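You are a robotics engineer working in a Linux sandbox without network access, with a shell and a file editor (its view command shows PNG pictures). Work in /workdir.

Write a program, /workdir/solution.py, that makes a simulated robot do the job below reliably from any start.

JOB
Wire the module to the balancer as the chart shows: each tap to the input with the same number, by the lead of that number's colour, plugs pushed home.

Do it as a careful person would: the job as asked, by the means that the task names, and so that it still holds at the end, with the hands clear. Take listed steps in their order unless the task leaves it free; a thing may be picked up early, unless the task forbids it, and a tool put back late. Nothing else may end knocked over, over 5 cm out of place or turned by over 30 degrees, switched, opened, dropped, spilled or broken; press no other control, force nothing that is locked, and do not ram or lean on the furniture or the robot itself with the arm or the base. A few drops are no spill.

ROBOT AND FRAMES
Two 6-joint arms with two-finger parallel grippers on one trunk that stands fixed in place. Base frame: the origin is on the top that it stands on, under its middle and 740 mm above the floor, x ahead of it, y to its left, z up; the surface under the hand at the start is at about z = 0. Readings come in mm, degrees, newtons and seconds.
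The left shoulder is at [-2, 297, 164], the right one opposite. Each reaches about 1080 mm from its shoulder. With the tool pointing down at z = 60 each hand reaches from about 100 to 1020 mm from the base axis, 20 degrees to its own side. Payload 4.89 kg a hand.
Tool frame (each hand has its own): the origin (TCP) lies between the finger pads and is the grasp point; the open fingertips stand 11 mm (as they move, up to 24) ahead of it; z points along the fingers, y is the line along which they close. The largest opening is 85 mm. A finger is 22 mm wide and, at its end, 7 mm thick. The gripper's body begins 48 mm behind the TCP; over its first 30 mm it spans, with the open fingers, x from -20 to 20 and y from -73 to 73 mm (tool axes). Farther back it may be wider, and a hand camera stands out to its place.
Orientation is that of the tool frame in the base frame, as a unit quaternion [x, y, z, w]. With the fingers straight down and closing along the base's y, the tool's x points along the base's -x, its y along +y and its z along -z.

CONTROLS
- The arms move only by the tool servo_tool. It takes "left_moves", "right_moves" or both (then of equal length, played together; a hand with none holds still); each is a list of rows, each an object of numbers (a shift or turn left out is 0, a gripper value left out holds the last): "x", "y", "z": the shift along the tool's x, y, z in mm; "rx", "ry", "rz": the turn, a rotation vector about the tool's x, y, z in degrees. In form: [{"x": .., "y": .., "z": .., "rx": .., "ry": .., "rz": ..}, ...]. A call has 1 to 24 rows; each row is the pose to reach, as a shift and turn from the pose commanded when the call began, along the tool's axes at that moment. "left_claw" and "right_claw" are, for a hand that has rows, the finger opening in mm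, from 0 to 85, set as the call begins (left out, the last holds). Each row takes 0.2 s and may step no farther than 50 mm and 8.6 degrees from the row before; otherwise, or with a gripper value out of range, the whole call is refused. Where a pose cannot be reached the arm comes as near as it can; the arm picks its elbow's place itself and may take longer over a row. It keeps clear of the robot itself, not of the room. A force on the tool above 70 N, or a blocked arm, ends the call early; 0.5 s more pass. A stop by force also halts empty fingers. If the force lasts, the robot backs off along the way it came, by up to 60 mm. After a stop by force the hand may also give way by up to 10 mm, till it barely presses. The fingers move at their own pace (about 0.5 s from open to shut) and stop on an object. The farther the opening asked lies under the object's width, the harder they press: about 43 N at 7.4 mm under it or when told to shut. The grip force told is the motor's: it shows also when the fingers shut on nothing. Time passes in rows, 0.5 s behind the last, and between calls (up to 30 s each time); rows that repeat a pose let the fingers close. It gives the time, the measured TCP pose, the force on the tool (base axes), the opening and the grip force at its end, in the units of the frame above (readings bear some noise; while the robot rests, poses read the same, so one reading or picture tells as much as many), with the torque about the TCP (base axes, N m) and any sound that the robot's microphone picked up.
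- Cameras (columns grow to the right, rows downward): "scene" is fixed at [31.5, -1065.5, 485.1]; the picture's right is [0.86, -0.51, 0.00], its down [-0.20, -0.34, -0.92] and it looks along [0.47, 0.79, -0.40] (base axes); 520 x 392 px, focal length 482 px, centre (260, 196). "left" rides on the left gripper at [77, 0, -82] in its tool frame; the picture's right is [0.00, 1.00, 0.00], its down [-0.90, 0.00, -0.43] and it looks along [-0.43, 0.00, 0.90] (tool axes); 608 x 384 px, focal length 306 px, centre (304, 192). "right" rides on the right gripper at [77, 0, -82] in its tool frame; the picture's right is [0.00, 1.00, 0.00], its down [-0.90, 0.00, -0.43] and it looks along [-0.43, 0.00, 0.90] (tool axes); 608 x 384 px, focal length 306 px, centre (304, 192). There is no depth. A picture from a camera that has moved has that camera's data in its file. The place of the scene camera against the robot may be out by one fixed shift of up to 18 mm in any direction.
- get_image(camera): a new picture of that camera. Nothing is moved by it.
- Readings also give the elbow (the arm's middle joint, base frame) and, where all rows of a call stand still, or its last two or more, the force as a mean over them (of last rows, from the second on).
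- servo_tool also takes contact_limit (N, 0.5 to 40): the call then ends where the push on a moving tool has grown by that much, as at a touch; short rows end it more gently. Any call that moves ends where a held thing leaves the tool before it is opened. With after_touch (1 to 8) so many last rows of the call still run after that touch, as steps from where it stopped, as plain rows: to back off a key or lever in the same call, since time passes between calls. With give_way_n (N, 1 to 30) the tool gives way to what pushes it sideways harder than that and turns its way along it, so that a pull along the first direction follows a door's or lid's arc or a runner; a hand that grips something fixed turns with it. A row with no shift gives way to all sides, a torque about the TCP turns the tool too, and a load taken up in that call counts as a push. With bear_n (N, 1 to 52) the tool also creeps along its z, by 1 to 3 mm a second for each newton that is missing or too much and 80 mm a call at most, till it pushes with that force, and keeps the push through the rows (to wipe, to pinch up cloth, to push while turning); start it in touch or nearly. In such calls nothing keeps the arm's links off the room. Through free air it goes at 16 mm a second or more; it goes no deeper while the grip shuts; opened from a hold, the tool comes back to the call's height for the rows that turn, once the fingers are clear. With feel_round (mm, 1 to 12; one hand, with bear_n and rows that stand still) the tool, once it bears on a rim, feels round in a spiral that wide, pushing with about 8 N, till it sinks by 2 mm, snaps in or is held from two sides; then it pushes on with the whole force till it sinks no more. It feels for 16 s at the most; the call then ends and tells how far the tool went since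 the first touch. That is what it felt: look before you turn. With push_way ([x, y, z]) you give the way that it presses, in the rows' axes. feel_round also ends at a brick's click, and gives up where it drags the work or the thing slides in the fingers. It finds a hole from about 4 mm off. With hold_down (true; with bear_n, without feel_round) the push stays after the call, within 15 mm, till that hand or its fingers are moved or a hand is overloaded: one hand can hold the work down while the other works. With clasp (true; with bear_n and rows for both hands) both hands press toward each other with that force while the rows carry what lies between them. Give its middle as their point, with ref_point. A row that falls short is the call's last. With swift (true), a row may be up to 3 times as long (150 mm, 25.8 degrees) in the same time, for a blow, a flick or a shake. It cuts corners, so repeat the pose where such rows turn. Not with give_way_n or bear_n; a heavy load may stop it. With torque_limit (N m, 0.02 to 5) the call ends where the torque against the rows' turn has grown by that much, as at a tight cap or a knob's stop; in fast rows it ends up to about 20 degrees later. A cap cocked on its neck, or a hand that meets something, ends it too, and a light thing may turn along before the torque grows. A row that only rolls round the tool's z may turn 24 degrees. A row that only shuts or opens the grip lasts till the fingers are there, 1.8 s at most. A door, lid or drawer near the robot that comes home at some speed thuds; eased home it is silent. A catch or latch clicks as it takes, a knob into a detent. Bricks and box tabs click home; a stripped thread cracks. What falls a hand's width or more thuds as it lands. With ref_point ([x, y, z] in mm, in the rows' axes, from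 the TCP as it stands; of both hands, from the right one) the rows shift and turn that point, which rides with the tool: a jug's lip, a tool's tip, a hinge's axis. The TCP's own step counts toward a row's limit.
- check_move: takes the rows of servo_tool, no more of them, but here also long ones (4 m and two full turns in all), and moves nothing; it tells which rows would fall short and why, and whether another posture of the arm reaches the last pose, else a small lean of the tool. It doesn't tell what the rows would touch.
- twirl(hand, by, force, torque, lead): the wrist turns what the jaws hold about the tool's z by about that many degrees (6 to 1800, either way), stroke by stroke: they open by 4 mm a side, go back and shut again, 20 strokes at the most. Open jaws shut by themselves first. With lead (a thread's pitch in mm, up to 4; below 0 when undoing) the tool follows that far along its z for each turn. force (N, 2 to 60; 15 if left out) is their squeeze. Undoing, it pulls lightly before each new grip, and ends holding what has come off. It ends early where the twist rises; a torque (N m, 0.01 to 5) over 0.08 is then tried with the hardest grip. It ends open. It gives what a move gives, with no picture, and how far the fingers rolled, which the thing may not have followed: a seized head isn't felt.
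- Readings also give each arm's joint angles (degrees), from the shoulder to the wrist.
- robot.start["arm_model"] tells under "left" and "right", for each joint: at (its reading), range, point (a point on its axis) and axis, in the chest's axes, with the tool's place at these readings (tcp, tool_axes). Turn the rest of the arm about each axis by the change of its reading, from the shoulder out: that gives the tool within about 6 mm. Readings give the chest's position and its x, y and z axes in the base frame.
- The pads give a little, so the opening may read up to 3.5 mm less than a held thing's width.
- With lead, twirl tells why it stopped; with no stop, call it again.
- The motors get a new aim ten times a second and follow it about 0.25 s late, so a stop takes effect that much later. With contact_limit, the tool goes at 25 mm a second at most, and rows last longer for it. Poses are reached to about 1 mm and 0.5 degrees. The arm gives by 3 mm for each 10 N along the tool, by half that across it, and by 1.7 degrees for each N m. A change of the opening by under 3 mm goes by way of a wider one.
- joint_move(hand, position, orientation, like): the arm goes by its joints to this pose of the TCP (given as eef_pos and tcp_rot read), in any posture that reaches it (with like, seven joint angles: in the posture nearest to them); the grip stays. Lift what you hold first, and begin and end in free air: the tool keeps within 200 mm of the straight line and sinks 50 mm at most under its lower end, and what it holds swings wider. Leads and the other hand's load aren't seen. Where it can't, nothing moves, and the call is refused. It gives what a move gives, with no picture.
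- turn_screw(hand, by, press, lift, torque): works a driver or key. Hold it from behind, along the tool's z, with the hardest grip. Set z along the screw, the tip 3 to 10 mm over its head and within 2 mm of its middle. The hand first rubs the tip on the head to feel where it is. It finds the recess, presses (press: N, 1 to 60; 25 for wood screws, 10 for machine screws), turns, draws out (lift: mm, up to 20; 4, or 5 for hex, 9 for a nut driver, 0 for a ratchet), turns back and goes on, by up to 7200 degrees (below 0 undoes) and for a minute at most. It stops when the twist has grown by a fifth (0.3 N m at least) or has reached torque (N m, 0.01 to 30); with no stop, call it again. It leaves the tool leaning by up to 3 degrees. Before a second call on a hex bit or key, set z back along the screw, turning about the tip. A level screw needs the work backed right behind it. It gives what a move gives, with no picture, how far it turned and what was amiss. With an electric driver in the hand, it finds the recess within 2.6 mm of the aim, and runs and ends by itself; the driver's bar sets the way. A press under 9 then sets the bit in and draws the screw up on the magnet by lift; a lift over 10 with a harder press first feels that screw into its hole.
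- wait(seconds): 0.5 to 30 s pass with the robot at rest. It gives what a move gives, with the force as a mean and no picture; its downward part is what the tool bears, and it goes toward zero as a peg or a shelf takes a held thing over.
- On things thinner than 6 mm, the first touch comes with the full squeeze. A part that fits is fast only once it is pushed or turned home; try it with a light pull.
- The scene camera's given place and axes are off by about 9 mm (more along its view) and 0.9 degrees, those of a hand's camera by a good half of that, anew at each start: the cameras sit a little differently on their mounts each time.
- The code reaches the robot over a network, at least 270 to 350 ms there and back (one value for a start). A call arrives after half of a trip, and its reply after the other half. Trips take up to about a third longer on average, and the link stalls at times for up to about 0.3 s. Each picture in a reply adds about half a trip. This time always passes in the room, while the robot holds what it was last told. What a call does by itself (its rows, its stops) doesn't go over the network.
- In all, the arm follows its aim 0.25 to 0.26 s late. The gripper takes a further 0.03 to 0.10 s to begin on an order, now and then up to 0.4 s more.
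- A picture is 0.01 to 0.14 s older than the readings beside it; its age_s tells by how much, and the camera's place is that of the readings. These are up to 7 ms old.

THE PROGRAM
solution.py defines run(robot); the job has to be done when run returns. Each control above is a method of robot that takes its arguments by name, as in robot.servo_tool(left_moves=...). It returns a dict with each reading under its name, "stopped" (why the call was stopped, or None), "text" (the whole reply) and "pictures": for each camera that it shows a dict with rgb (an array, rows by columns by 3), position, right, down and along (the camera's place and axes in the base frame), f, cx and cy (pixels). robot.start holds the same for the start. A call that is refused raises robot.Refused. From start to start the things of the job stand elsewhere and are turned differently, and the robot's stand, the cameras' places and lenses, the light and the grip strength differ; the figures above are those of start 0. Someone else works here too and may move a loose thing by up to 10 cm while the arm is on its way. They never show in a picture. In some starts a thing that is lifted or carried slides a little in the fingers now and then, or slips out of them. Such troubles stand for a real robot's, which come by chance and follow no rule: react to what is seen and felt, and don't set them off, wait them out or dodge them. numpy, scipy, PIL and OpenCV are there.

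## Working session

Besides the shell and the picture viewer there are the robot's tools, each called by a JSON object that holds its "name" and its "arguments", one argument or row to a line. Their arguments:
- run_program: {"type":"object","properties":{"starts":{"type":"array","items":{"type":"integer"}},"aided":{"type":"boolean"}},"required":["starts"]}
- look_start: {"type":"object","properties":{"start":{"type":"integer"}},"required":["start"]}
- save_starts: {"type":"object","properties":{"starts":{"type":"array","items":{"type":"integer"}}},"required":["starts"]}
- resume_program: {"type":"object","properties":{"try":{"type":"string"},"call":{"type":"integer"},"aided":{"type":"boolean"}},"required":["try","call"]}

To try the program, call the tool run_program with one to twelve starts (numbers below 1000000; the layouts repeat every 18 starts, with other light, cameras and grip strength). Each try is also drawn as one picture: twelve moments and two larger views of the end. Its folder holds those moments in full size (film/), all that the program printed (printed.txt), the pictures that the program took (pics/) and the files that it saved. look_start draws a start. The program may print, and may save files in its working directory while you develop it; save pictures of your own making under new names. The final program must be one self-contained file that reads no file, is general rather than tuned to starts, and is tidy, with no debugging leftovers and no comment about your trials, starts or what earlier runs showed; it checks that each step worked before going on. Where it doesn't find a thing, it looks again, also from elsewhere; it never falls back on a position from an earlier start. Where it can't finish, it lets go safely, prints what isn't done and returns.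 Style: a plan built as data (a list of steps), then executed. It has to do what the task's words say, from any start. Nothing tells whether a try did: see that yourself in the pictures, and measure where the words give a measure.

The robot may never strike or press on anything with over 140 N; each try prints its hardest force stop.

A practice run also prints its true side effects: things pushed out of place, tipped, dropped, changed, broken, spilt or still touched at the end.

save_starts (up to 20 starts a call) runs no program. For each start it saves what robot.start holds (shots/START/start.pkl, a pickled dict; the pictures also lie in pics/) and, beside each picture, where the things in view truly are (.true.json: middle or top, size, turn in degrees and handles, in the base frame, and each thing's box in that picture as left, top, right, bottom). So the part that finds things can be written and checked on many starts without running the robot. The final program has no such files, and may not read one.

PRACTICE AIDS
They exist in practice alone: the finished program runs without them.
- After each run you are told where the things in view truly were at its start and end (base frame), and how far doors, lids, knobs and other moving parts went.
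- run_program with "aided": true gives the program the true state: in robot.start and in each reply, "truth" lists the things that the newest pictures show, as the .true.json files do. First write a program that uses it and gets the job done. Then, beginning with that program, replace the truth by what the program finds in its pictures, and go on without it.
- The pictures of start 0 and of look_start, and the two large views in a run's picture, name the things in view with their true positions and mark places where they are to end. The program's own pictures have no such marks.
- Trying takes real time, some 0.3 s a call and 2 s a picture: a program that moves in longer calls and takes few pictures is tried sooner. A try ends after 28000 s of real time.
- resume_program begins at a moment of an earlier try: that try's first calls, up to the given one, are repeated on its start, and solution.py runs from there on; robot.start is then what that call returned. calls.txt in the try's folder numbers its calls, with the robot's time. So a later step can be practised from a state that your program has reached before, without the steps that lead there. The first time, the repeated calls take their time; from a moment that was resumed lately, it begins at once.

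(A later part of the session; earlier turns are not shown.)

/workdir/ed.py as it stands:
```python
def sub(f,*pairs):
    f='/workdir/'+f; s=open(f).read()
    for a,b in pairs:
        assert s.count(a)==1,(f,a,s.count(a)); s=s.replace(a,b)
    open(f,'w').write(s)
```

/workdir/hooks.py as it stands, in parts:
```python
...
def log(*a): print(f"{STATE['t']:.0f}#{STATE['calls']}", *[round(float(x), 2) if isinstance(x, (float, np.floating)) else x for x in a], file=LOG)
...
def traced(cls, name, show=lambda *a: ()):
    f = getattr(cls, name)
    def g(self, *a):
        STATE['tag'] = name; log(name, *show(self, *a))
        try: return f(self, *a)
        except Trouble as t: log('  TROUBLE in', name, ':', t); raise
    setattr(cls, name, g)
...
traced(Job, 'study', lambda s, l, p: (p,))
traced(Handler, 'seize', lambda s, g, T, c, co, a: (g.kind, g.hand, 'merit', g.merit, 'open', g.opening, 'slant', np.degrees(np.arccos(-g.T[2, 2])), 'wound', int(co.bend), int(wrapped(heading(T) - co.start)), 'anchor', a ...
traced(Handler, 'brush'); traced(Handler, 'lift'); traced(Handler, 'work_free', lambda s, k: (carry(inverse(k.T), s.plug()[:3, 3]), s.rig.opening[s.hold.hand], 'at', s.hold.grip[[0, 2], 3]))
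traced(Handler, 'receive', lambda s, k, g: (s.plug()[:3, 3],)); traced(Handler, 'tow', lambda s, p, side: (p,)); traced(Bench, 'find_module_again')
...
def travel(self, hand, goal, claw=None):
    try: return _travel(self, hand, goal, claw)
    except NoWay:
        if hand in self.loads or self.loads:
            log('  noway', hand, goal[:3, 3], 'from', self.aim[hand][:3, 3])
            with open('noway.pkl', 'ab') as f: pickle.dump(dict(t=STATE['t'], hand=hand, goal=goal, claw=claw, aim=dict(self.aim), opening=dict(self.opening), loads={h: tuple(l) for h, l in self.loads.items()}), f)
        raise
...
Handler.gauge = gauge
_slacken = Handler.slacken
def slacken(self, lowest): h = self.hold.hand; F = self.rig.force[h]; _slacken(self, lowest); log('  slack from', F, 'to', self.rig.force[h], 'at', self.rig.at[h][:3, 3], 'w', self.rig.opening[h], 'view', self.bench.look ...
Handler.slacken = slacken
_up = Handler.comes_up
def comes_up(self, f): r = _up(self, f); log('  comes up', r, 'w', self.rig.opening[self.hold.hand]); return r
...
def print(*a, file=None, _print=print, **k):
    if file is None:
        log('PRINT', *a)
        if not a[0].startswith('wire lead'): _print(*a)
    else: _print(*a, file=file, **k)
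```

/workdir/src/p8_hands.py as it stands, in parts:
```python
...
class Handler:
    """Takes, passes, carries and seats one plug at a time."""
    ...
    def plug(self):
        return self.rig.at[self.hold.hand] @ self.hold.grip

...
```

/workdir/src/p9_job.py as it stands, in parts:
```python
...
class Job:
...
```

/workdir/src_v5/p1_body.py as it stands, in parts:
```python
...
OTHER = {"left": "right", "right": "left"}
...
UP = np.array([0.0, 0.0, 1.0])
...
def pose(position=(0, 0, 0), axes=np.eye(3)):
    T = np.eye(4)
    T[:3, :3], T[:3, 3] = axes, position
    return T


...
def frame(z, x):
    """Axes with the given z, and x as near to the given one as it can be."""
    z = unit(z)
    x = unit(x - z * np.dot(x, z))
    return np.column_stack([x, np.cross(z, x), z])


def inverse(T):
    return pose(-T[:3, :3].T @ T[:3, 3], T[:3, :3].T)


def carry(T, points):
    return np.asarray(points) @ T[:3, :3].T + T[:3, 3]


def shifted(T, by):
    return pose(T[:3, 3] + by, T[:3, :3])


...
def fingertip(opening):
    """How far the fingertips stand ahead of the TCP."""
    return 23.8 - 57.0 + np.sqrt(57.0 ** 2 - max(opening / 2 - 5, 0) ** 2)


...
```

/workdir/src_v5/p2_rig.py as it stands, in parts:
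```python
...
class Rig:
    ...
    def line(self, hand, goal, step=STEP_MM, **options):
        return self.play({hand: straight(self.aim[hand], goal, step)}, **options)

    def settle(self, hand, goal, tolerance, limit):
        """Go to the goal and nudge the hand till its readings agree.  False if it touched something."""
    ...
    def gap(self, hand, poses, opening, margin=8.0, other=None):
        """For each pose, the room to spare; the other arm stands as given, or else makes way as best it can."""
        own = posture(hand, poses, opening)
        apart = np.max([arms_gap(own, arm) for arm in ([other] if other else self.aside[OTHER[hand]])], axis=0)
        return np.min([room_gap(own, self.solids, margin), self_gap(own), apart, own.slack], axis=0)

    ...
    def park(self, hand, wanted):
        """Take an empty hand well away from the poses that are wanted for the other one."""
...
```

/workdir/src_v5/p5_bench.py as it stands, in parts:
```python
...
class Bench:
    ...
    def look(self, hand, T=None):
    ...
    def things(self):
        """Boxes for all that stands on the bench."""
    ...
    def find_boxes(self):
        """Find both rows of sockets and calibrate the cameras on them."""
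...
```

```bash
cd /workdir && cat src/p9*.py && cat t37.py
```

```text
# ---------------------------------------------------------------- the job

ORDER = (4, 3, 2, 1, 5, 6, 7, 8)
ROUNDS, MOST_TUGS = 4, 4
Step = namedtuple("Step", "title action arguments tries")
Find = namedtuple("Find", "point socket mate anchor")


class Lead:
    """One lead: its sockets, its colour, and what has been tried on it."""

    def __init__(self, number, colour):
        self.sockets, self.colour = [Socket(box, number) for box in SOCKET_TOP], colour
        self.side = 1 if number < 4 else -1
        self.failures, self.places, self.hints = [], [], []
        self.stuck, self.pinched, self.tugs = None, None, 0

    def setbacks(self, point):
        """The tool poses that have failed on the plug at this point."""
        return [tool for place, tool in self.failures if distance(place, point) < 25]

    def repeats(self, point, grasp):
        """How often much the same grasp has failed on the plug at this point."""
        return sum(distance(grasp.T[:3, 3], tool[:3, 3]) < 10 and angle_between(grasp.T, tool) < 20
                   for tool in self.setbacks(point))


class Job:
    def __init__(self, robot):
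        self.rig = Rig(robot)
        self.bench = Bench(self.rig)
        self.handler = Handler(self.rig, self.bench)
        self.leads, self.views, self.verified = [], [], set()

    def find_boxes(self):
        if not self.bench.tables:
            self.bench.find_boxes()

    def read_chart(self):
        if not self.bench.tables:
            raise Trouble("the boxes have not been found")
        if not self.leads:
            self.leads = [Lead(number, colour) for number, colour in enumerate(self.bench.read_chart())]

    def open_sockets(self, lead):
        return [socket for socket in lead.sockets if socket not in self.bench.plugged]

    def place(self, socket):
        return self.bench.seated(socket)[:3, 3]

    def loose(self, point):
        return all(distance(point, self.place(socket)) > 18 for socket in self.bench.plugged)

    def standing(self, point, slack):
        """Whether a plug with its middle here stands in a hole or a socket."""
        holes = np.vstack([self.bench.holes()] + [self.bench.sockets(box) for box in SOCKET_TOP])
        return np.linalg.norm(holes + UP * BODY[2] - point, axis=1).min() < slack

    def surveys(self, lead):
        """Sets of pictures in which the lead's plugs may show: first its side of the bench, then farther afield."""
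        bench, (x, y) = self.bench, self.bench.rows["balancer"][:2]
        for side, eyes in ((lead.side, [(70, 260, 0), (260, 260, 8)]), (lead.side, [(90, 60, 0), (250, 60, 5), (-20, 100, -12)]),
                           (lead.side, [(-10, 330, -15), (130, 470, 0), (300, 420, 15)]), (-lead.side, [(70, 260, 0), (260, 260, 8)])):
            poses = [looking(np.array([x + ahead, y + side * aside, 390]), lean) for ahead, aside, lean in eyes]
            for hand in HANDS[::side]:
                self.rig.park(OTHER[hand], poses)
                self.views = bench.try_looks(hand, poses)
                if self.views:
                    yield self.views
                    break

    def candidates(self, lead, views):
        """Places where a loose plug of this lead seems to be, the one to take first at the front."""
        bench, sockets = self.bench, self.open_sockets(lead)
        points = lead.hints + bench.standing_spots(views, lead.colour)
        points += [spot for spot, _ in bench.spots(views, lead.colour)
                   if self.loose(spot) and all(distance(spot, point) > 35 for point in points)]
        if len(sockets) == 1:
            anchor = self.place(next(socket for socket in lead.sockets if socket not in sockets))
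            return [Find(point, sockets[0], anchor, anchor) for point in points if distance(point, anchor) < LEASH + 70][:4]
        options = []
        for rank, point in enumerate(points[:4]):
            other = points[0 if rank else min(1, len(points) - 1)]
            mate = None if other is point else other
            anchor = mate if self.standing(other, 14) else None
            cramped = min(thing.gap(point) for thing in bench.things()[:2]) < 60 or self.strip_beside(point) is not None
            cost = 400 * len(lead.setbacks(point)) + 1000 * (rank > 1) - 150 * self.standing(point, 14) - 200 * cramped
            cost -= 300 * (rank < len(lead.hints))
            pulls = [max(distance(other, self.place(socket)) - 270, 0) * (1 if anchor is None else 5)
                     + 0.3 * abs(point[0] - self.place(socket)[0]) - 1000 * (distance(point, self.place(socket)) < 14)
                     for socket in sockets]
            options.append((cost + min(pulls), Find(point, sockets[np.argmin(pulls)], mate, anchor)))
        return [find for _, find in sorted(options, key=lambda option: option[0])]

    def study(self, lead, point):
        """Look closely at a place.  Gives the pose of the lead's plug there and the pictures, or None."""
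        bench, views, standing = self.bench, [], self.standing(point, 1)
        for count in range(1, 6):
            views.append(bench.close_look(point, views))
            if count > 1 and not standing:
                spots = [spot for spot, _ in bench.spots(views, lead.colour, 2)
                         if distance(spot[:2], point[:2]) < 60 and self.loose(spot)]
                if not spots and count > 2:
                    return None
                point = spots[0] if spots else point
            if count > 2:
                holes = np.vstack([bench.holes()] + [self.place(socket) - UP * BODY[2] for socket in self.open_sockets(lead)])
                fit = fit_plug(views, lead.colour, point, bench.things(), bench.strips(), holes)
                quality = fit.quality + 0.28 * (self.standing(fit.T[:3, 3], 4) and fit.T[2, 2] < -0.95)
                if quality < 0.4 or not self.loose(fit.T[:3, 3]):
                    return None
                if quality > 0.5 and (fit.lead > 0.025 or count == 5):
                    return fit.T, views
        return None

    def finds(self, lead):
        """Places worth a close look, survey after survey; a plug that is known to be stuck comes last."""
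        seen, stuck = [], []
        for count, views in enumerate(self.surveys(lead)):
            if count == 0:
                self.bench.follow_module(views)
            for find in self.candidates(lead, views):
                if all(distance(find.point, point) > 20 for point in seen):
                    seen.append(find.point)
                    if lead.stuck is not None and distance(find.point, lead.stuck) < 40:
                        stuck.append(find)
                    else:
                        yield find
        yield from stuck

    def locate(self, lead):
        """Find a loose plug of the lead.  Gives its pose, the close pictures of it, and what was found from afar."""
        for find in self.finds(lead):
            with contextlib.suppress(Trouble):
                found = self.study(lead, find.point)
                if found is not None:
                    return *found, find
        self.call_for_tow(lead, np.mean([self.place(socket) for socket in lead.sockets], axis=0) * [1, 1, 0])
        raise Trouble("no loose plug of it was found")

    def call_for_tow(self, lead, point):
        """Have the lead's other plug taken next, out of its socket if need be, to drag this one into the open."""
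        lead.stuck = point
        for socket in lead.sockets:
            if self.bench.plugged.pop(socket, None):
                lead.hints = [self.place(socket)]

    def choose(self, lead, T, views, find):
        """The best grasp, the lead's course, and whether the plug can go to the socket without being laid down."""
        handler, point, best = self.handler, T[:3, 3], (-np.inf, None, None, False)
        in_reach = find.anchor is None or distance(find.anchor, self.place(find.socket) + UP * 70) < LEASH
        takers = {hand: handler.takers(OTHER[hand], find.socket) for hand in HANDS}
        for reach, leaning, most in ((60, False, 80), (120, True, 300)):
            points, own = clutter(views, T, lead.colour, reach)
            course = lead_course(T, points[own], find.mate)
            for grasp in rank_grasps(self.rig, T, grasp_options(T, points[own], leaning), points, own, most):
                if grasp.merit <= best[0]:
                    break
                hold = Hold(grasp.hand, grasp.kind, grasp.T, T, course)
                seating = handler.prospect(hold, find.socket, takers[grasp.hand]) if in_reach else None
                if seating is None:
                    cost = 9 * (grasp.kind in PINCHED)
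                else:
                    cost = 0.7 * min(seating, 9) + 3 * len(lead.setbacks(point))
                option = (grasp.merit - cost - 3 * lead.repeats(point, grasp), grasp, course, seating is not None)
                best = max(best, option, key=lambda option: option[0])
            if best[0] > -11:
                break
        return best[1:]

    @contextlib.contextmanager
    def attempt(self, lead, point, grasp):
        """If what follows goes wrong, note the grasp as a failure and lay the plug down if it is still held."""
        try:
            yield
        except Trouble:
            lead.failures.append((point, grasp.T))
            if self.handler.hold is not None and self.handler.holds():
                with contextlib.suppress(Trouble):
                    self.lay_down(lead, point)
            raise

    def connect(self, lead, T, views, find):
        """Take a loose plug of the lead and seat it or, if it lies badly, lay it down in a better place."""
        handler, point = self.handler, T[:3, 3]
        grasp, course, direct = self.choose(lead, T, views, find)
        if grasp is None or len(lead.setbacks(point)) % 4 == 3:
            lead.failures.append((point, T))
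            self.call_for_tow(lead, point)
            raise Trouble("its plug cannot be taken where it lies")
        towing = lead.stuck is not None and distance(lead.stuck, point) > 40 and len(self.open_sockets(lead)) == 2
        with self.attempt(lead, point, grasp):
            handler.seize(grasp, T, lead.colour, course, None if towing else find.anchor)
            handler.lift()
            if towing:
                handler.tow(lead.stuck, lead.side)
            lead.stuck = None
            if not direct:
                return self.lay_down(lead, point)
            if grasp.kind == "pin":
                handler.hand_over(find.socket)
            handler.insert(find.socket)
            self.bench.plugged[find.socket] = lead.colour

    def lay_down(self, lead, origin):
        handler, hand = self.handler, self.handler.hold.hand
        load = self.rig.loads[hand]
        for place in self.bench.free_places(self.views, lead.colour, origin, load, hand, lead.places + [origin]):
            with contextlib.suppress(NoWay):
                handler.put_down(place, origin if load.anchor is None else load.anchor)
                lead.places.append(place)
                lead.hints = [place + UP * 4]
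                return
        raise Trouble("there is no place to lay the plug down")

    def strip_beside(self, point):
        """The strip on or against which a plug with its middle here lies, if any."""
        strip = min(self.bench.strips(), key=lambda strip: strip.gap(point))
        return strip if strip.gap(point) < 18 and not self.standing(point, 5) else None

    def seems_pinched(self, lead, T):
        """Whether the plug lies at a strip, and its boot points into the strip or it has not come away before."""
        point, strip = T[:3, 3], self.strip_beside(T[:3, 3])
        known = lead.pinched is not None and distance(lead.pinched, point) < 35
        return strip is not None and bool(known or strip.gap(carry(T, LEAD_ROOT)) < 1 or lead.setbacks(point))

    def freeing_grasp(self, lead, T, strip, points, own):
        """A grasp behind the plug with which it can be pulled, or else one by its ends to make room for that; or None."""
        handler, rated = self.handler, []
        for grasp in rank_grasps(self.rig, T, hook_options(T, strip), points, own, 60):
            rated.append((grasp.merit + 10 - 4 * lead.repeats(T[:3, 3], grasp), grasp))
        for grasp in rank_grasps(self.rig, T, end_options(T), points, own, 100):
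            rated.append((min(grasp.merit, 0) - 5 * lead.repeats(T[:3, 3], grasp) + 0.1 * grasp.merit - 5, grasp))
        return max(rated, key=lambda option: option[0], default=(0, None))[1]

    def free(self, lead, T, views, find):
        """Work a pinched lead loose and lay its plug down, or take the plug one step toward that."""
        handler, point = self.handler, T[:3, 3]
        strip, (points, own) = self.strip_beside(point), clutter(views, T, lead.colour, 60)
        fitted, T = T, min((T @ roll for roll in LOOK_ALIKE_TURNS[:4]), key=lambda T: max(strip.gap(carry(T, LEAD_ROOT)), 5))
        grasp = self.freeing_grasp(lead, T, strip, points, own)
        if grasp is None:
            return self.connect(lead, fitted, views, find)
        with self.attempt(lead, point, grasp):
            handler.seize(grasp, T, lead.colour, lead_course(T, points[own], find.mate), find.anchor, strip)
            if grasp.kind == "hook":
                lead.tugs += 1
                handler.work_free(strip, T)
            elif not handler.comes_up(7):
                lead.failures.append((point, grasp.T))
                lead.hints = [handler.open_gap(strip)]
                return
            lead.pinched, lead.tugs = None, 0
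            self.lay_down(lead, point)

    def wire(self, number, hard_cases):
        """Seat both plugs of a lead.  One that is pinched in a strip is a hard case, left till the strips are clear."""
        if not self.leads:
            raise Trouble("the chart has not been read")
        lead = self.leads[number - 1]
        for _ in range(8):
            if not self.open_sockets(lead) or lead.pinched is not None and not (hard_cases and lead.tugs < MOST_TUGS):
                return
            T, views, find = self.locate(lead)
            self.verified = {socket for socket in self.verified if abs(socket.number - number + 1) > 1}
            if self.seems_pinched(lead, T):
                lead.pinched, lead.hints = T[:3, 3], [T[:3, 3]]
                if hard_cases:
                    self.free(lead, T, views, find)
            else:
                lead.hints = []
                self.connect(lead, T, views, find)
        if self.open_sockets(lead):
            raise Trouble("its plug does not come to lie well")

    def check(self):
        """Press on the seated plugs; one that is missing or not home counts as loose again."""
        sockets = sorted(set(self.bench.plugged) - self.verified)
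        if sockets:
            self.bench.find_module_again()
        for socket in sockets:
            height = self.handler.press(socket)
            if -3.5 < height < HOME_WITHIN:
                self.verified.add(socket)
            else:
                del self.bench.plugged[socket]
                self.leads[socket.number].hints += [self.place(socket)] * bool(height > 0)

    def retire(self):
        for hand in HANDS:
            self.rig.travel(hand, PARKING[hand][0], 85)

    def undone(self):
        if not self.leads:
            return ["all of the wiring"]
        return [f"{lead.colour} lead to the {socket.box}" for lead in self.leads for socket in self.open_sockets(lead)]

    def execute(self, step):
        for _ in range(step.tries):
            try:
                return step.action(self, *step.arguments)
            except Trouble as trouble:
                print(f"{step.title}: {trouble}")
                if self.handler.hold is not None:
                    with contextlib.suppress(Trouble):
                        self.handler.give_up()


def run(robot):
    plan = [Step("find the boxes", Job.find_boxes, (), 2), Step("read the chart", Job.read_chart, (), 2)]
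    plan += [Step(f"wire lead {number}", Job.wire, (number, hard_cases), 5)
             for hard_cases in (False, True) for number in ORDER]
    plan += [Step("press every plug home", Job.check, (), 2), Step("clear the hands", Job.retire, (), 3)]
    job = Job(robot)
    for _ in range(ROUNDS):
        for step in plan:
            job.execute(step)
        if not job.undone():
            print("All eight leads are wired.")
            return
    print("Not done:", ", ".join(job.undone()))
from dv import *
import time,sys
S=pickle.load(open('snags.pkl','rb'))
seen=set()
for name,colour,T,points,own,rows,ns in S:
    r=Run(name); r.b.rows=rows; r.b.furnish(); rig=r.rig; t=time.time()
    job=Job.__new__(Job); job.rig,job.bench=rig,r.b; H=job.handler=Handler(rig,r.b)
    strip=job.strip_beside(T[:3,3]); T=min((T @ roll for roll in LOOK_ALIKE_TURNS[:4]), key=lambda T: max(strip.gap(carry(T, LEAD_ROOT)), 5)); g=job.freeing_grasp(Lead(0,colour),T,strip,points,own); L=inverse(strip.T)@T
    print(name[1:],colour,ns[0],np.round(L[:3,3]+[0,0,12]),end=' ')
    if g is None: print('none'); continue
    c=carry(inverse(g.T)@T,BOOT_FOOT); print(g.kind,g.hand[0],round(g.merit),'z',np.round(g.T[:3,2],1),'foot %.0f %.0f'%(c[0],fingertip(28)-c[2]),'room %.1f'%strip.gap(carry(g.T,finger_points(g.opening))).min(),end=' ')
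    if g.kind=='hook':
        W=H.wedging(g.T,T,strip); H.hold=Hold(g.hand,'hook',W[-1],T,None); rig.aim[g.hand]=rig.at[g.hand]=W[-1]
        print('n',len(W),'root moved',np.round(carry(H.plug(),BOOT_END)-carry(T,BOOT_END)),'strokes',[len(H.stroke(carry(T,BOOT_END),outward(strip,T),*s)[1]) for s in STROKES[:4]],end=' ')
    print('%.1fs'%(time.time()-t))
```

```bash
cd /workdir && cat src/p1*.py | sed -n 1,290p
```

```text
"""Wire the module to the balancer: eight leads, sixteen right-angle banana plugs.

A plug that stands is taken from above.  A plug that lies is taken by its pin and passed
in the air to the other hand, which then holds it pin-down.  A plug that cannot be taken
either way is first moved to a free place.  Lengths are in mm, poses are 4 x 4 matrices.
"""
import contextlib
import functools
import itertools
import re
from collections import namedtuple

import cv2
import numpy as np
from scipy import ndimage
from scipy.optimize import least_squares, linear_sum_assignment
from scipy.spatial.transform import Rotation

HANDS = ("left", "right")
OTHER = {"left": "right", "right": "left"}
SIDE = {"left": 1.0, "right": -1.0}
UP = np.array([0.0, 0.0, 1.0])
DOWN = np.diag([-1.0, 1.0, -1.0])


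class Trouble(Exception):
    """A step did not work out; the caller looks again and tries another way."""


class NoWay(Trouble):
    """A hand has no clear way to where it is wanted."""


# ---------------------------------------------------------------- poses

def pose(position=(0, 0, 0), axes=np.eye(3)):
    T = np.eye(4)
    T[:3, :3], T[:3, 3] = axes, position
    return T


def turn(axis, degrees):
    return Rotation.from_rotvec(unit(axis) * degrees, degrees=True).as_matrix()


def unit(v):
    v = np.asarray(v, float)
    return v / (np.linalg.norm(v, axis=-1, keepdims=True) + 1e-12)


def frame(z, x):
    """Axes with the given z, and x as near to the given one as it can be."""
    z = unit(z)
    x = unit(x - z * np.dot(x, z))
    return np.column_stack([x, np.cross(z, x), z])


def inverse(T):
    return pose(-T[:3, :3].T @ T[:3, 3], T[:3, :3].T)


def carry(T, points):
    return np.asarray(points) @ T[:3, :3].T + T[:3, 3]


def shifted(T, by):
    return pose(T[:3, 3] + by, T[:3, :3])


def backed(T, by):
    return shifted(T, -by * T[:3, 2])


def jiggled(poses, spread, random):
    """Each pose shifted and turned at random along its own axes; the spread is in mm and degrees."""
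    steps = random.normal(size=(len(poses), 6)) * spread * random.uniform(0.2, 1.3, (len(poses), 1))
    change = np.tile(np.eye(4), (len(poses), 1, 1))
    change[:, :3, :3], change[:, :3, 3] = Rotation.from_rotvec(steps[:, 3:], degrees=True).as_matrix(), steps[:, :3]
    return poses @ change


def angle_between(A, B):
    return np.degrees(np.arccos(np.clip((np.sum(A[..., :3, :3] * B[..., :3, :3], axis=(-2, -1)) - 1) / 2, -1, 1)))


def distance(a, b):
    return float(np.linalg.norm(np.subtract(a, b)))


def dots(a, b):
    return np.sum(a * b, axis=-1)


def wrapped(degrees):
    return (degrees + 180) % 360 - 180


def bearing(v):
    return np.degrees(np.arctan2(v[..., 1], v[..., 0]))


def heading(T):
    """The bearing of the x axis once the pose is swung, the shortest way, till its z points down."""
    return np.degrees(np.arctan2(T[..., 1, 0] + T[..., 0, 1], T[..., 0, 0] - T[..., 1, 1]))


class Box:
    """A solid box: the pose of its middle, its size, and the paints that parts of it could be taken for."""

    def __init__(self, T, size, paints=()):
        self.T, self.half, self.paints = T, np.asarray(size, float) / 2, paints

    def gap(self, points):
        """Signed distance of the points from the box."""
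        return box_gap(np.abs((points - self.T[:3, 3]) @ self.T[:3, :3]) - self.half)

    def corners(self):
        return carry(self.T, np.array(list(itertools.product((-1, 1), repeat=3))) * self.half)

    def hit(self, eye, rays, swell=0.0):
        """How many ray lengths from the eye each ray meets the box (infinite if never), and on which face."""
        start, rays = (eye - self.T[:3, 3]) @ self.T[:3, :3], rays @ self.T[:3, :3] + 1e-9
        middle, spread = -start / rays, (self.half + swell) / np.abs(rays)
        enter, leave = (middle - spread).max(axis=-1), (middle + spread).min(axis=-1)
        return np.where((enter < leave) & (enter > 0), enter, np.inf), (middle - spread).argmax(axis=-1)


def box_gap(beyond):
    """Signed distance from a box, given how far a point is beyond its faces along each axis."""
    return np.linalg.norm(np.maximum(beyond, 0), axis=-1) + np.minimum(beyond.max(axis=-1), 0)


# ---------------------------------------------------------------- the robot's body

SHOULDER = np.array([60.0, -420.0, 164.0])
UPPER_ARM, FOREARM, WRIST_ASIDE, WRIST_OUT, TOOL_LENGTH = 425.0, 392.0, 134.0, 100.0, 242.0
JOINT_LOW = np.array([-165, -90, 12, -60, 14, -172])
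JOINT_HIGH = np.array([165, 105, 158, 265, 166, 172])
LINK_RADII = np.array([80, 68, 64, 50, 48, 48, 48, 50, 62, 62, 44, 42, 42, 42, 44, 44, 44, 44, 44, 42, 42])
FOOT_BALLS = 2
JOINT_SWEEP = np.array([10.0, 10.0, 7.0, 5.0, 4.5, 2.0])


def solve_arm(hand, poses):
    """Joint angles, how far they are within the arm's limits, and the middles of balls that cover its links."""
    poses = np.asarray(poses).reshape(-1, 4, 4)
    mirror = np.array([1.0, -SIDE[hand], 1.0])
    x, z, p = (poses[:, :3, k] * mirror for k in (0, 2, 3))
    wrist = p - TOOL_LENGTH * z - SHOULDER
    radius = np.hypot(wrist[:, 0], wrist[:, 1])
    q1 = np.arctan2(wrist[:, 1], wrist[:, 0]) - np.arcsin(np.minimum(WRIST_ASIDE / radius, 1))
    out = np.column_stack([np.cos(q1), np.sin(q1), 0 * q1])
    aside = np.cross(UP, out)
    n = unit(np.cross(z, aside))
    end = wrist - WRIST_OUT * n - WRIST_ASIDE * aside
    far, high = dots(end, out), end[:, 2]
    bend = (far ** 2 + high ** 2 - UPPER_ARM ** 2 - FOREARM ** 2) / (2 * UPPER_ARM * FOREARM)
    q3 = np.arccos(np.clip(bend, -1, 1))
    q2 = np.arctan2(far, high) - np.arctan2(FOREARM * np.sin(q3), UPPER_ARM + FOREARM * np.cos(q3))
    q4 = q2 + q3 + np.arctan2(n[:, 2], dots(n, out))
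    q5 = np.arccos(np.clip(dots(z, aside), -1, 1))
    q6 = np.arctan2(dots(np.cross(-n, x), z), dots(-n, x))
    q = np.degrees(np.column_stack([q1, q2, q3, q4, q5, q6]))
    slack = np.minimum(radius - WRIST_ASIDE - 25, 10 * np.minimum(q - JOINT_LOW, JOINT_HIGH - q).min(axis=1))
    elbow = UPPER_ARM * (np.sin(q2)[:, None] * out + np.cos(q2)[:, None] * UP)
    balls = [0 * out - 110 * UP, 0 * out]
    balls += [138 * aside + t * elbow for t in np.linspace(0, 1, 7)]
    balls += [elbow + t * (end - elbow) for t in np.linspace(0, 1, 6)]
    balls += [end - 20 * aside, end + 70 * aside, wrist - 115 * n, wrist - 15 * z, wrist + 40 * z, wrist + 85 * z]
    return q, slack, (np.stack(balls, axis=1) + SHOULDER) * mirror


def place_tool(hand, joints):
    """The poses of the tool at these joint angles."""
    q1, q2, q3, q4, q5, q6 = np.radians(joints).T[..., None]
    out = np.hstack([np.cos(q1), np.sin(q1), 0 * q1])
    aside = np.cross(UP, out)
    n = np.cos(q4 - q2 - q3) * out + np.sin(q4 - q2 - q3) * UP
    z = np.cos(q5) * aside + np.sin(q5) * np.cross(aside, n)
    x = -np.cos(q6) * n - np.sin(q6) * np.cross(z, n)
    end = sum(length * (np.sin(q) * out + np.cos(q) * UP) for length, q in ((UPPER_ARM, q2), (FOREARM, q2 + q3)))
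    p = SHOULDER + end + WRIST_OUT * n + WRIST_ASIDE * aside + TOOL_LENGTH * z
    x, z, p = (v * [1, -SIDE[hand], 1] for v in (x, z, p))
    poses = np.tile(np.eye(4), (len(p), 1, 1))
    poses[:, :3] = np.stack([x, np.cross(z, x), z, p], axis=2)
    return poses


def wrist_yaw(hand, poses):
    """How far the joints turn the tool about the vertical, whole turns included."""
    joints = solve_arm(hand, poses)[0]
    return SIDE[hand] * (joints[:, 5] - joints[:, 0])


def fingertip(opening):
    """How far the fingertips stand ahead of the TCP."""
    return 23.8 - 57.0 + np.sqrt(57.0 ** 2 - max(opening / 2 - 5, 0) ** 2)


@functools.cache
def hand_balls(opening):
    """Balls that cover the hand, as rows of x, y, z, radius in the tool frame; the fingers come first."""
    h, tip = opening / 2, fingertip(opening)
    balls = []
    for s in (-1, 1):
        balls += [(x, s * (h + 3.2), tip - z, 3.2) for x in (-8, 0, 8) for z in (3.2, 12, 24)]
        balls += [(x, s * (h + 9), tip - z, 4.2) for x in (-4, 4) for z in (10, 22, 34)]
    for s in (-1, 1):
        balls += [(x, s * (h + y), tip - z, 10) for x in (-5, 5) for y, z in ((8, 46), (23, 51))]
        balls += [(0, s * (h / 2 + 38), -50, 15), (0, s * (h / 4 + 52), -72, 15), (0, s * (h / 2 + 10), -52, 20)]
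    balls += [(0, -22, -82, 24), (0, 22, -82, 24), (0, 0, -128, 42), (-42, 0, -94, 20), (-42, 0, -114, 20),
              (81, 0, -101, 23), (53, 0, -116, 10)]
    return np.array(balls, float)


FINGER_BALLS = 30
COARSE_BALLS = np.r_[0:FINGER_BALLS:4, FINGER_BALLS:len(hand_balls(0))]


def finger_blocks(opening):
    """Middles and sizes of the blocks that make up the finger on the tool's +y side."""
    h, tip = opening / 2, fingertip(opening)
    spans = np.array([[[-11, h, tip - 38], [11, h + 6.5, tip]], [[-8, h, tip - 42], [8, h + 13, tip - 6]],
                      [[-15, h, tip - 62], [15, h + 33, tip - 42]], [[-20, -20, -150], [20, 70, tip - 62]]])
    return zip(spans.mean(axis=1), spans[:, 1] - spans[:, 0])


def hand_gap(points, opening):
    """Distance of points (tool frame) from the fingers and their linkage."""
    folded = np.concatenate([np.abs(points[..., :2]), points[..., 2:]], axis=-1)
    return np.min([box_gap(np.abs(folded - middle) - size / 2) for middle, size in finger_blocks(opening)], axis=0)


Posture = namedtuple("Posture", "joints slack links hand radii")


def posture(hand, poses, opening):
    poses = np.asarray(poses).reshape(-1, 4, 4)
    joints, slack, links = solve_arm(hand, poses)
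    balls = hand_balls(round(opening))
    placed = balls[:, :3] @ poses[:, :3, :3].transpose(0, 2, 1) + poses[:, None, :3, 3]
    return Posture(joints, slack, links, placed, balls[:, 3])


def ball_gap(a, radii_a, b, radii_b):
    """For each pose, the least distance between two sets of balls."""
    squares = dots(a, a)[:, :, None] + dots(b, b)[:, None, :] - 2 * a @ b.transpose(0, 2, 1)
    return (np.sqrt(np.maximum(squares, 0)) - radii_a[:, None] - radii_b).min(axis=(1, 2))


MAST = np.array([[10, 0, 35, 70], [-50, 0, 90, 60]] + [[-80 - 22 * k, 0, 160 + 70 * k, 45] for k in range(10)], float)


def self_gap(a):
    """How far the hand and wrist are from their own arm and from the mast, beyond what they must keep."""
    ends = np.concatenate([a.hand[:, 3::6], a.hand[:, -7:], a.links[:, -6:]], axis=1)
    radii = np.concatenate([a.radii[3::6], a.radii[-7:], LINK_RADII[-6:]])
    own = ball_gap(ends, radii, a.links[:, :7], LINK_RADII[:7]) - 22
    forearm = ball_gap(a.hand[:, -7:], a.radii[-7:], a.links[:, 9:14], LINK_RADII[9:14]) - 12
    body = np.concatenate([ends, a.links[:, FOOT_BALLS:-6]], axis=1)
    mast = ball_gap(body, np.concatenate([radii, LINK_RADII[FOOT_BALLS:-6]]), MAST[None, :, :3], MAST[:, 3]) - 15
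    return np.minimum(np.minimum(own, forearm), mast)


def hands_gap(a, b):
    """How far two hands are from each other, beyond what they must keep; fingers may meet."""
    n = FINGER_BALLS
    return np.minimum(ball_gap(a.hand[:, n:], a.radii[n:], b.hand, b.radii),
                      ball_gap(a.hand[:, :n], a.radii[:n], b.hand[:, n:], b.radii[n:])) - 6


def arms_gap(a, b):
    """How far two arms are from each other, beyond what they must keep."""
    return np.min([hands_gap(a, b), ball_gap(a.links, LINK_RADII, b.links, LINK_RADII) - 30,
                   ball_gap(a.links, LINK_RADII, b.hand[:, COARSE_BALLS], b.radii[COARSE_BALLS]) - 25,
                   ball_gap(a.hand[:, COARSE_BALLS], a.radii[COARSE_BALLS], b.links, LINK_RADII) - 25], axis=0)


def room_gap(a, solids, margin):
    """How far an arm is from the bench and the solids, beyond the margin (links keep more)."""
    middles = np.concatenate([a.hand, a.links[:, FOOT_BALLS + 1:]], axis=1)
    radii = np.concatenate([a.radii, LINK_RADII[FOOT_BALLS + 1:] + 15])
    radii = radii + np.reshape(margin, (-1, 1)) * (np.arange(len(radii)) < len(a.radii))
    gap = (middles[..., 2] - radii).min(axis=1)
    for solid in solids:
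        gap = np.minimum(gap, (solid.gap(middles) - radii).min(axis=1))
    return gap
```

```bash
cd /workdir && cat src/p2*.py; sed -n 1,40p src/p6*.py
```

```text
# ---------------------------------------------------------------- moving

STEP_MM, STEP_DEGREES = 46.0, 8.3
SWIFT_MM, SWIFT_DEGREES = 75.0, 17.0
LEASH, CARRY_LIMIT = 335.0, 9.0
PARKING = {hand: [pose([x, SIDE[hand] * y, z], DOWN) for x, y, z in
                  ((400, 370, 380), (400, 520, 380), (430, 220, 400), (370, 380, 580), (330, 660, 560), (200, 200, 580),
                   (130, 760, 480))]
           for hand in HANDS}
Load = namedtuple("Load", "clearance anchor leash")


def straight(A, B, step=STEP_MM):
    """Poses on the straight line from A (left out) to B."""
    count = int(max(distance(A[:3, 3], B[:3, 3]) / step, angle_between(A, B) / STEP_DEGREES)) + 1
    swing = Rotation.from_matrix(A[:3, :3].T @ B[:3, :3]).as_rotvec()
    return [pose(A[:3, 3] + t * (B[:3, 3] - A[:3, 3]), A[:3, :3] @ Rotation.from_rotvec(t * swing).as_matrix())
            for t in np.arange(1, count + 1) / count]


def sweep(a, b):
    """Roughly how far the hand moves between two sets of joint angles."""
    return np.linalg.norm((a - b) * JOINT_SWEEP, axis=-1)


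def joint_line(a, b, step=22.0):
    return np.linspace(a, b, int(sweep(a, b) / step) + 2)[1:]


def joint_path(hand, a, b, step, degrees):
    """Poses of the tool, at most so far apart, as the joints turn evenly from a (left out) to b."""
    poses = place_tool(hand, np.linspace(a, b, 21))
    longest = max(np.linalg.norm(np.diff(poses[:, :3, 3], axis=0), axis=1).max() / step,
                  angle_between(poses[1:], poses[:-1]).max() / degrees)
    return list(place_tool(hand, np.linspace(a, b, int(20 * longest) + 2)[1:]))


def explore(start, goal, allowed, patience, random):
    """Joint angles that lead from start to goal in allowed lines, found by growing a tree from each; or None."""
    trees = [[[start]], [[goal]]]
    for count in range(patience):
        branches, own = {}, count % 2
        target = trees[own][random.integers(len(trees[own]))][-1]
        target = target + random.normal(size=6) * random.choice([25, 60, 130, 260]) / JOINT_SWEEP
        for k in (own, 1 - own):
            branch = trees[k][sweep(np.array([branch[-1] for branch in trees[k]]), target).argmin()]
            line = joint_line(branch[-1], target)
            free = np.cumprod(allowed(line)).sum()
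            if free == len(line) or free > 2:
                target = line[-1] if free == len(line) else line[free - 2]
                branches[k] = branch + [target]
                trees[k].append(branches[k])
            if k not in branches:
                break
        else:
            if free == len(line):
                stops = branches[0] + branches[1][-2::-1]
                kept = [0]
                while kept[-1] < len(stops) - 1:
                    kept.append(next(k for k in range(len(stops) - 1, 0, -1)
                                     if k == kept[-1] + 1 or allowed(joint_line(stops[kept[-1]], stops[k])).all()))
                return [stops[k] for k in kept]
    return None


class Rig:
    """The two arms: their readings, and moves that keep clear of the room and of each other."""

    def __init__(self, robot):
        self.robot = robot
        self.solids, self.loose, self.aside, self.loads, self.mat = [], [], {}, {}, {}
        self.at, self.opening, self.force = {}, {}, {}
        self.heard, self.stopped, self.peak_force, self.random = [], None, 0.0, np.random.default_rng(0)
        self.mount = {hand: (np.eye(4), np.zeros(3)) for hand in HANDS}
        self.read(robot.start)
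        self.aim = dict(self.at)

    def read(self, reply):
        for hand in HANDS:
            axes = Rotation.from_quat(reply[hand + "_tcp_rot"]).as_matrix()
            self.at[hand] = pose(reply[hand + "_eef_pos"] + self.mount[hand][1], axes)
            self.opening[hand] = reply[hand + "_grip_width"]
            self.force[hand] = np.array(reply[hand + "_wrist_force"])

    def adopt(self, mounts):
        """Take over each camera's place on its hand and each arm's shift against the bench."""
        for hand in HANDS:
            change = mounts[hand][1] - self.mount[hand][1]
            self.at[hand], self.aim[hand] = shifted(self.at[hand], change), shifted(self.aim[hand], change)
        self.mount = mounts

    def times_heard(self, sound):
        return sum(line.count(sound) for line in self.heard)

    def picture(self, hand):
        return View(hand, self.robot.get_image(camera=hand)["pictures"][hand], self)

    def play(self, paths, claws=None, **options):
        """Run the hands along their lists of poses.  True if they came to the ends."""
        count = max(len(path) for path in paths.values())
        paths = {hand: list(path) + [path[-1]] * (count - len(path)) for hand, path in paths.items()}
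        arguments = {hand + "_claw": float(opening) for hand, opening in (claws or {}).items()}
        first = 0
        while first < count:
            last = first + 1
            while last < min(count, first + 24) and all(
                    angle_between(self.aim[hand], path[last]) < 165 for hand, path in paths.items()):
                last += 1
            for hand, path in paths.items():
                arguments[hand + "_moves"] = [self.row(inverse(self.aim[hand]) @ T) for T in path[first:last]]
            try:
                reply = self.robot.servo_tool(**arguments, **options)
            except self.robot.Refused as refusal:
                raise Trouble(f"a move was refused: {refusal}")
            self.read(reply)
            self.heard += [line for line in reply["text"].splitlines() if line.startswith("heard")]
            self.stopped = reply["stopped"]
            self.peak_force = max([self.peak_force, *map(float, re.findall(r"limit at (\d+)", self.stopped or ""))])
            arrived = self.stopped is None
            for hand, path in paths.items():
                at, goal = self.at[hand], path[last - 1]
                off = max(distance(at[:3, 3], goal[:3, 3]) - 0.5 * np.linalg.norm(self.force[hand]), 3 * angle_between(at, goal))
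                arrived &= off < 14
                if self.stopped and angle_between(self.aim[hand], goal) < 1 and angle_between(at, goal) < 2:
                    self.aim[hand] = pose(at[:3, 3], goal[:3, :3])
                else:
                    short = off > 4 or f"{hand} hand out of reach" in reply["text"]
                    self.aim[hand] = at if self.stopped or short or "bear_n" in options else goal
            if not arrived:
                return False
            arguments, first = {}, last
        return True

    @staticmethod
    def row(T):
        values = np.concatenate([T[:3, 3], Rotation.from_matrix(T[:3, :3]).as_rotvec(degrees=True)])
        return dict(zip(("x", "y", "z", "rx", "ry", "rz"), map(float, values)))

    def line(self, hand, goal, step=STEP_MM, **options):
        return self.play({hand: straight(self.aim[hand], goal, step)}, **options)

    def settle(self, hand, goal, tolerance, limit):
        """Go to the goal and nudge the hand till its readings agree.  False if it touched something."""
        if not self.line(hand, goal, contact_limit=limit):
            return False
        for _ in range(5):
            error = carry(goal, [0, 0, 35]) - carry(self.at[hand], [0, 0, 35])
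            if np.linalg.norm(error - 0.6 * goal[:3, 2] * (error @ goal[:3, 2])) < tolerance:
                break
            if not self.line(hand, shifted(self.aim[hand], 0.65 * error), contact_limit=limit):
                return False
        return True

    def claw(self, hand, opening):
        self.play({hand: [self.aim[hand]]}, {hand: opening})
        return self.opening[hand]

    def furnish(self, solids, loose):
        """Take note of what the arms must not touch, and of the spaces where loose leads and plugs may be."""
        self.solids, self.loose = solids, loose
        for hand in HANDS:
            parked = [posture(hand, T, 85) for T in PARKING[hand][3:6]]
            self.aside[hand] = [arm for arm in parked if room_gap(arm, solids, 8)[0] > 0]

    def gap(self, hand, poses, opening, margin=8.0, other=None):
        """For each pose, the room to spare; the other arm stands as given, or else makes way as best it can."""
        own = posture(hand, poses, opening)
        apart = np.max([arms_gap(own, arm) for arm in ([other] if other else self.aside[OTHER[hand]])], axis=0)
        return np.min([room_gap(own, self.solids, margin), self_gap(own), apart, own.slack], axis=0)

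    def headroom(self, hand, poses, opening):
        """For each pose, how far the hand is above the space where loose leads and plugs may be."""
        own = posture(hand, poses, opening)
        return np.min([(space.gap(own.hand) - own.radii).min(axis=1) for space in self.loose], axis=0)

    def standing(self, hand):
        return posture(hand, self.aim[hand], self.opening[hand])

    def corridor(self, hand, goal, opening):
        """A test of joint angles on the way to the goal: clear of all things, above the loose leads except at
        the ends, and within reach of a held lead's other end."""
        other, load = self.standing(OTHER[hand]), self.loads.get(hand, Load(0.0, None, 0.0))
        ends = np.array([self.aim[hand], goal])
        end_joints, end_headroom = solve_arm(hand, ends)[0], self.headroom(hand, ends, opening)
        cramped = min(self.gap(hand, ends[0], opening, -2, other)[0] - 1.5, 0)

        def allowed(joints):
            poses, away = place_tool(hand, joints), sweep(joints[:, None], end_joints)
            good = self.gap(hand, poses, opening, np.minimum(0.1 * away.min(axis=1) - 2, 8), other) >= cramped * (away[:, 0] < 200)
            aside = np.linalg.norm(poses[:, None, :2, 3] - ends[:, :2, 3], axis=2)
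            good &= self.headroom(hand, poses, opening) > np.minimum((end_headroom + 1.5 * aside - 12).min(axis=1), load.clearance - 6)
            if load.anchor is not None:
                leash = max(load.leash, distance(ends[0, :3, 3], load.anchor) + 15)
                good &= np.linalg.norm(poses[:, :3, 3] - load.anchor, axis=1) < leash
            return good

        return allowed

    def route(self, hand, goal, opening, patience):
        """A clear path to the goal: up, across and down if that will do, or else any that can be found."""
        allowed, clearance = self.corridor(hand, goal, opening), self.loads[hand].clearance if hand in self.loads else 0
        first, last = solve_arm(hand, [self.aim[hand], goal])[0]
        if not allowed(last[None])[0] or distance(place_tool(hand, last[None])[0], goal) > 0.1:
            return None
        ends = []
        for T in (self.aim[hand], goal):
            raised = [shifted(T, UP * by) for by in range(0, 260, 10)]
            ends.append(raised[np.argmax(self.headroom(hand, raised, opening) > clearance + 2)])
        top = max(T[2, 3] for T in ends)
        for way in [ends] + [[shifted(T, UP * (top + rise - T[2, 3])) for T in ends] for rise in (0, 30, 80)]:
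            stops = [first, *solve_arm(hand, way)[0], last]
            if allowed(np.vstack([joint_line(a, b) for a, b in itertools.pairwise(stops)])).all():
                break
        else:
            stops = explore(first, last, allowed, patience, self.random)
        if stops is None:
            return None
        steps = (STEP_MM, STEP_DEGREES) if hand in self.loads else (SWIFT_MM, SWIFT_DEGREES)
        legs = [joint_path(hand, a, b, *steps) for a, b in itertools.pairwise(stops) if sweep(a, b) > 0.01] or [[goal]]
        return [T for leg in legs for T in leg + leg[-1:] * (hand not in self.loads)]

    def go(self, hand, goal, patience, claw=None):
        """Go to the goal if there is a route: swiftly with an empty hand, feeling for a caught lead with a full one."""
        early = claw is not None and claw < self.opening[hand] + 2
        path = self.route(hand, goal, claw if early else self.opening[hand], patience)
        if path is None:
            return False
        manner = {"contact_limit": CARRY_LIMIT} if hand in self.loads else {"swift": True}
        arrived = self.play({hand: path}, {hand: claw} if early else None, **manner)
        if self.stopped:
            raise Trouble(f"the {hand} hand was stopped on its way")
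        if arrived and claw is not None and not early:
            self.claw(hand, claw)
        return arrived

    def travel(self, hand, goal, claw=None):
        """Take the hand to the goal; the other hand, if it is empty, makes way."""
        other = OTHER[hand]
        fixed = self.standing(other) if other in self.loads else None
        if self.gap(hand, goal, self.opening[hand] if claw is None else claw, -2, fixed)[0] > 0:
            for patience in (0, 100, 250):
                if patience > 100 and not self.loads:
                    self.park(hand, [self.aim[other]])
                if patience and fixed is None:
                    line = joint_line(*solve_arm(hand, [self.aim[hand], goal])[0], 120)
                    self.park(other, [*place_tool(hand, line), shifted(goal, UP * 80)])
                if self.go(hand, goal, patience, claw):
                    return
        raise NoWay(f"the {hand} hand finds no clear way")

    def park(self, hand, wanted):
        """Take an empty hand well away from the poses that are wanted for the other one."""
        other = posture(OTHER[hand], wanted, 85)
        places = [self.aim[hand]] + [T for T in PARKING[hand] if self.gap(hand, T, 85)[0] > 0]
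        merit = np.array([min(arms_gap(posture(hand, T, 85), other).min(), 120)
                          - 0.04 * distance(T[:3, 3], self.aim[hand][:3, 3]) for T in places])
        for k in itertools.takewhile(lambda k: k > 0, np.argsort(-merit)[:4]):
            if self.go(hand, places[k], 80):
                return


# ---------------------------------------------------------------- plugs

# A plug's frame: the origin is in the middle of its body, z runs along the pin and x along the lead's boot.
BODY = np.array([7.5, 6.5, 16.0])
PIN_LENGTH, PIN_TIP, BOOT_AT = 18.0, 34.0, 8.0
PIN_POINTS = np.array([[0, 0, z] for z in np.linspace(18, 32.5, 6)])
BOOT_POINTS = np.array([[x, 0, BOOT_AT] for x in np.linspace(9, 21.5, 6)])
LEAD_ROOT = np.array([17.0, 0.0, BOOT_AT])
BOOT_FOOT, BOOT_END = np.array([BODY[0], 0.0, BOOT_AT]), np.array([21.0, 0.0, BOOT_AT])
OUTLINE = np.vstack([Box(np.eye(4), 2 * BODY - 1.4).corners(), LEAD_ROOT, UP * PIN_TIP])
LOOK_ALIKE_TURNS = [pose(axes=turn([1, 0, 0], flip) @ turn(UP, roll)) for flip in (0, 180) for roll in (0, 90, 180, 270)]


def body_samples():
    """Points on the three faces and nine edges that an eye on the plug's positive side sees, with axis and extent."""
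    cells = [(np.arange(count) + 0.5) / count * 2 - 1 for count in (4, 4, 8)]
    faces, edges = [], []
    for axis in range(3):
        grid = list(itertools.product(*(cells[k] if k != axis else [1] for k in range(3))))
        area = 4 * BODY.prod() / BODY[axis] / len(grid)
        faces += [(*np.multiply(point, BODY - 0.3), axis, area) for point in grid]
        for signs in ((1, 1), (1, -1), (-1, 1)):
            length = 1.7 * BODY[axis] / len(cells[axis]) * (0.5 if signs == (1, 1) else 1)
            edges += [(*np.insert(np.array(signs, float), axis, 0.85 * t) * (BODY - 0.45), axis, length) for t in cells[axis]]
    return np.array(faces), np.array(edges)


FACE_SAMPLES, EDGE_SAMPLES = body_samples()


class Patch:
    """The part of a view round a point, made ready for scoring poses of a plug of one colour."""

    SIZE, SCALE, DIRECTIONS = 240, 2.0, 12

    def __init__(self, view, colour, point):
        self.view = view
        self.zoom = self.SCALE * view.depth(point) / view.f
```

```bash
cd /workdir && python3 - <<'E'
from ed import sub
sub('hooks.py',
("traced(Handler, 'seize', lambda s, g, T, c, co, a: (","traced(Handler, 'seize', lambda s, g, T, c, co, a, st=None: ("),
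("traced(Handler, 'work_free', lambda s, k: (carry(inverse(k.T), s.plug()[:3, 3]), s.rig.opening[s.hold.hand], 'at', s.hold.grip[[0, 2], 3]))","traced(Handler, 'work_free', lambda s, k, T: (carry(inverse(k.T), s.plug()[:3, 3]), s.rig.opening[s.hold.hand], 'F', s.rig.force[s.hold.hand]))"),
("""_slacken = Handler.slacken
def slacken(self, lowest): h = self.hold.hand; F = self.rig.force[h]; _slacken(self, lowest); log('  slack from', F, 'to', self.rig.force[h], 'at', self.rig.at[h][:3, 3], 'w', self.rig.opening[h], 'view', self.bench.look(h).n)
Handler.slacken = slacken
""",""))
E
cat > e11.py <<'E'
def _run(robot):
    job = Job(robot); job.find_boxes(); rig, bench = job.rig, job.bench
    box = bench.things()[1] if bench.things()[1].T[2,3] < bench.things()[0].T[2,3] else bench.things()[0]
    print('box', box.T[:3,3], box.half)
    top = 55.0; hand = 'right' if box.T[1,3] < 0 else 'left'
    out = -box.T[:3,0]; wall = carry(box.T, [-box.half[0], 0, 0]); wall[2] = top
    for axis in ('y', 'x'):
        for sgn in (1, -1):
            axes = frame(-UP, sgn * np.cross(UP, out)) if axis == 'y' else frame(-UP, out)
            T0 = pose(wall + out * 42 + UP * 70, axes)
            if rig.gap(hand, T0, 20, 0)[0] > 0: break
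        rig.park(OTHER[hand], [T0]); rig.travel(hand, T0, 20); res = []
        for d in (2, 5, 8, 11, 14, 18, 22, 28) if axis == 'y' else (3, 12):
            T = pose(wall + out * (30 if axis == 'y' else 18) + UP * (fingertip(20) - d), axes)
            rig.settle(hand, T, 0.8, 6)
            rig.line(hand, shifted(rig.aim[hand], -out * 20), 1.2, contact_limit=2.5)
            p = rig.at[hand][:3,3] - wall
            res.append((round(fingertip(20) - p[2], 1), round(p @ out - (rig.opening[hand] / 2 if axis == 'y' else 0), 1), round(rig.force[hand] @ out, 1)))
            rig.line(hand, T, 20)
        print(axis, [tuple(map(float, r)) for r in res]); rig.line(hand, T0, 30)
E
python3 build.py hooks.py e11.py; grep -n "def things" -A14 src/p5_bench.py; grep -n "def furnish" -A22 src/p5_bench.py
```

```text
67:    def things(self):
68-        """Boxes for all that stands on the bench."""
69-        module, base = on_floor(self.rows["module"]), on_floor(self.rows["balancer"])
70-        things = [Box(module @ pose([14, 0, 50]), [102, 256, 100], ("black", "yellow", "blue", "white")),
71-                  Box(base @ pose([-5, 0, 27.5]), [80, 278, 55], ("white",))]
72-        things += self.strips() + [Box(base @ pose([2, y, 2]), [22, 22, 5], ("white", "black")) for y in (-153, 153)]
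73-        things += [Box(base @ pose([590, 0, 30]), [90, 2000, 60], COLOURS),
74-                   Box(base @ pose([200, 800, 0]), [2000, 80, 2], COLOURS)]
75-        if self.chart is not None:
76-            things += [Box(self.board() @ pose([0, 150, -20]), [CHART_WIDTH + 6, 306, 44], COLOURS),
77-                       Box(self.chart @ pose([110, 0, 5]), [190, CHART_WIDTH + 10, 10], COLOURS)]
78-        return things
79-
80-    def board(self):
81-        """The chart's face: x to the reader's right, y up the board, from the middle of its lower edge."""
84:    def furnish(self):
85-        module, base = on_floor(self.rows["module"]), on_floor(self.rows["balancer"])
86-        solids = self.things() + [Box(base @ pose([200, 885, 500]), [3000, 200, 1400])]
87-        if self.chart is None:
88-            solids.append(Box(base @ pose([430, 0, 130]), [280, 600, 260]))
89-        self.rig.furnish(solids, [Box(base, [3000, 3000, 100]), Box(base @ pose([95, 0, 0]), [290, 760, 140]),
90-                                  Box(base @ pose([50, 0, 0]), [200, 300, 240]),
91-                                  Box(module @ pose([-20, 0, 0]), [190, 290, 310])])
92-
93-    def side_looks(self, side):
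94-        x, y = self.rows["balancer"][:2]
95-        return [looking(np.array([x + dx, y + side * 290, 390]), lean) for dx, lean in ((70, 0), (260, 8))]
96-
97-    def find_boxes(self):
98-        """Find both rows of sockets and calibrate the cameras on them."""
99-        rig, views = self.rig, []
100-        rig.travel("left", PARKING["left"][0])
101-        for eye in ([420, -20, 590], [380, -160, 520], [380, 120, 520]):
102-            views += self.try_looks("right", [looking(np.array(eye, float))])
103-            self.rows = {name: find_row(views, name) for name in SOCKET_TOP}
104-            if all(row is not None for row in self.rows.values()):
105-                break
106-        else:
```

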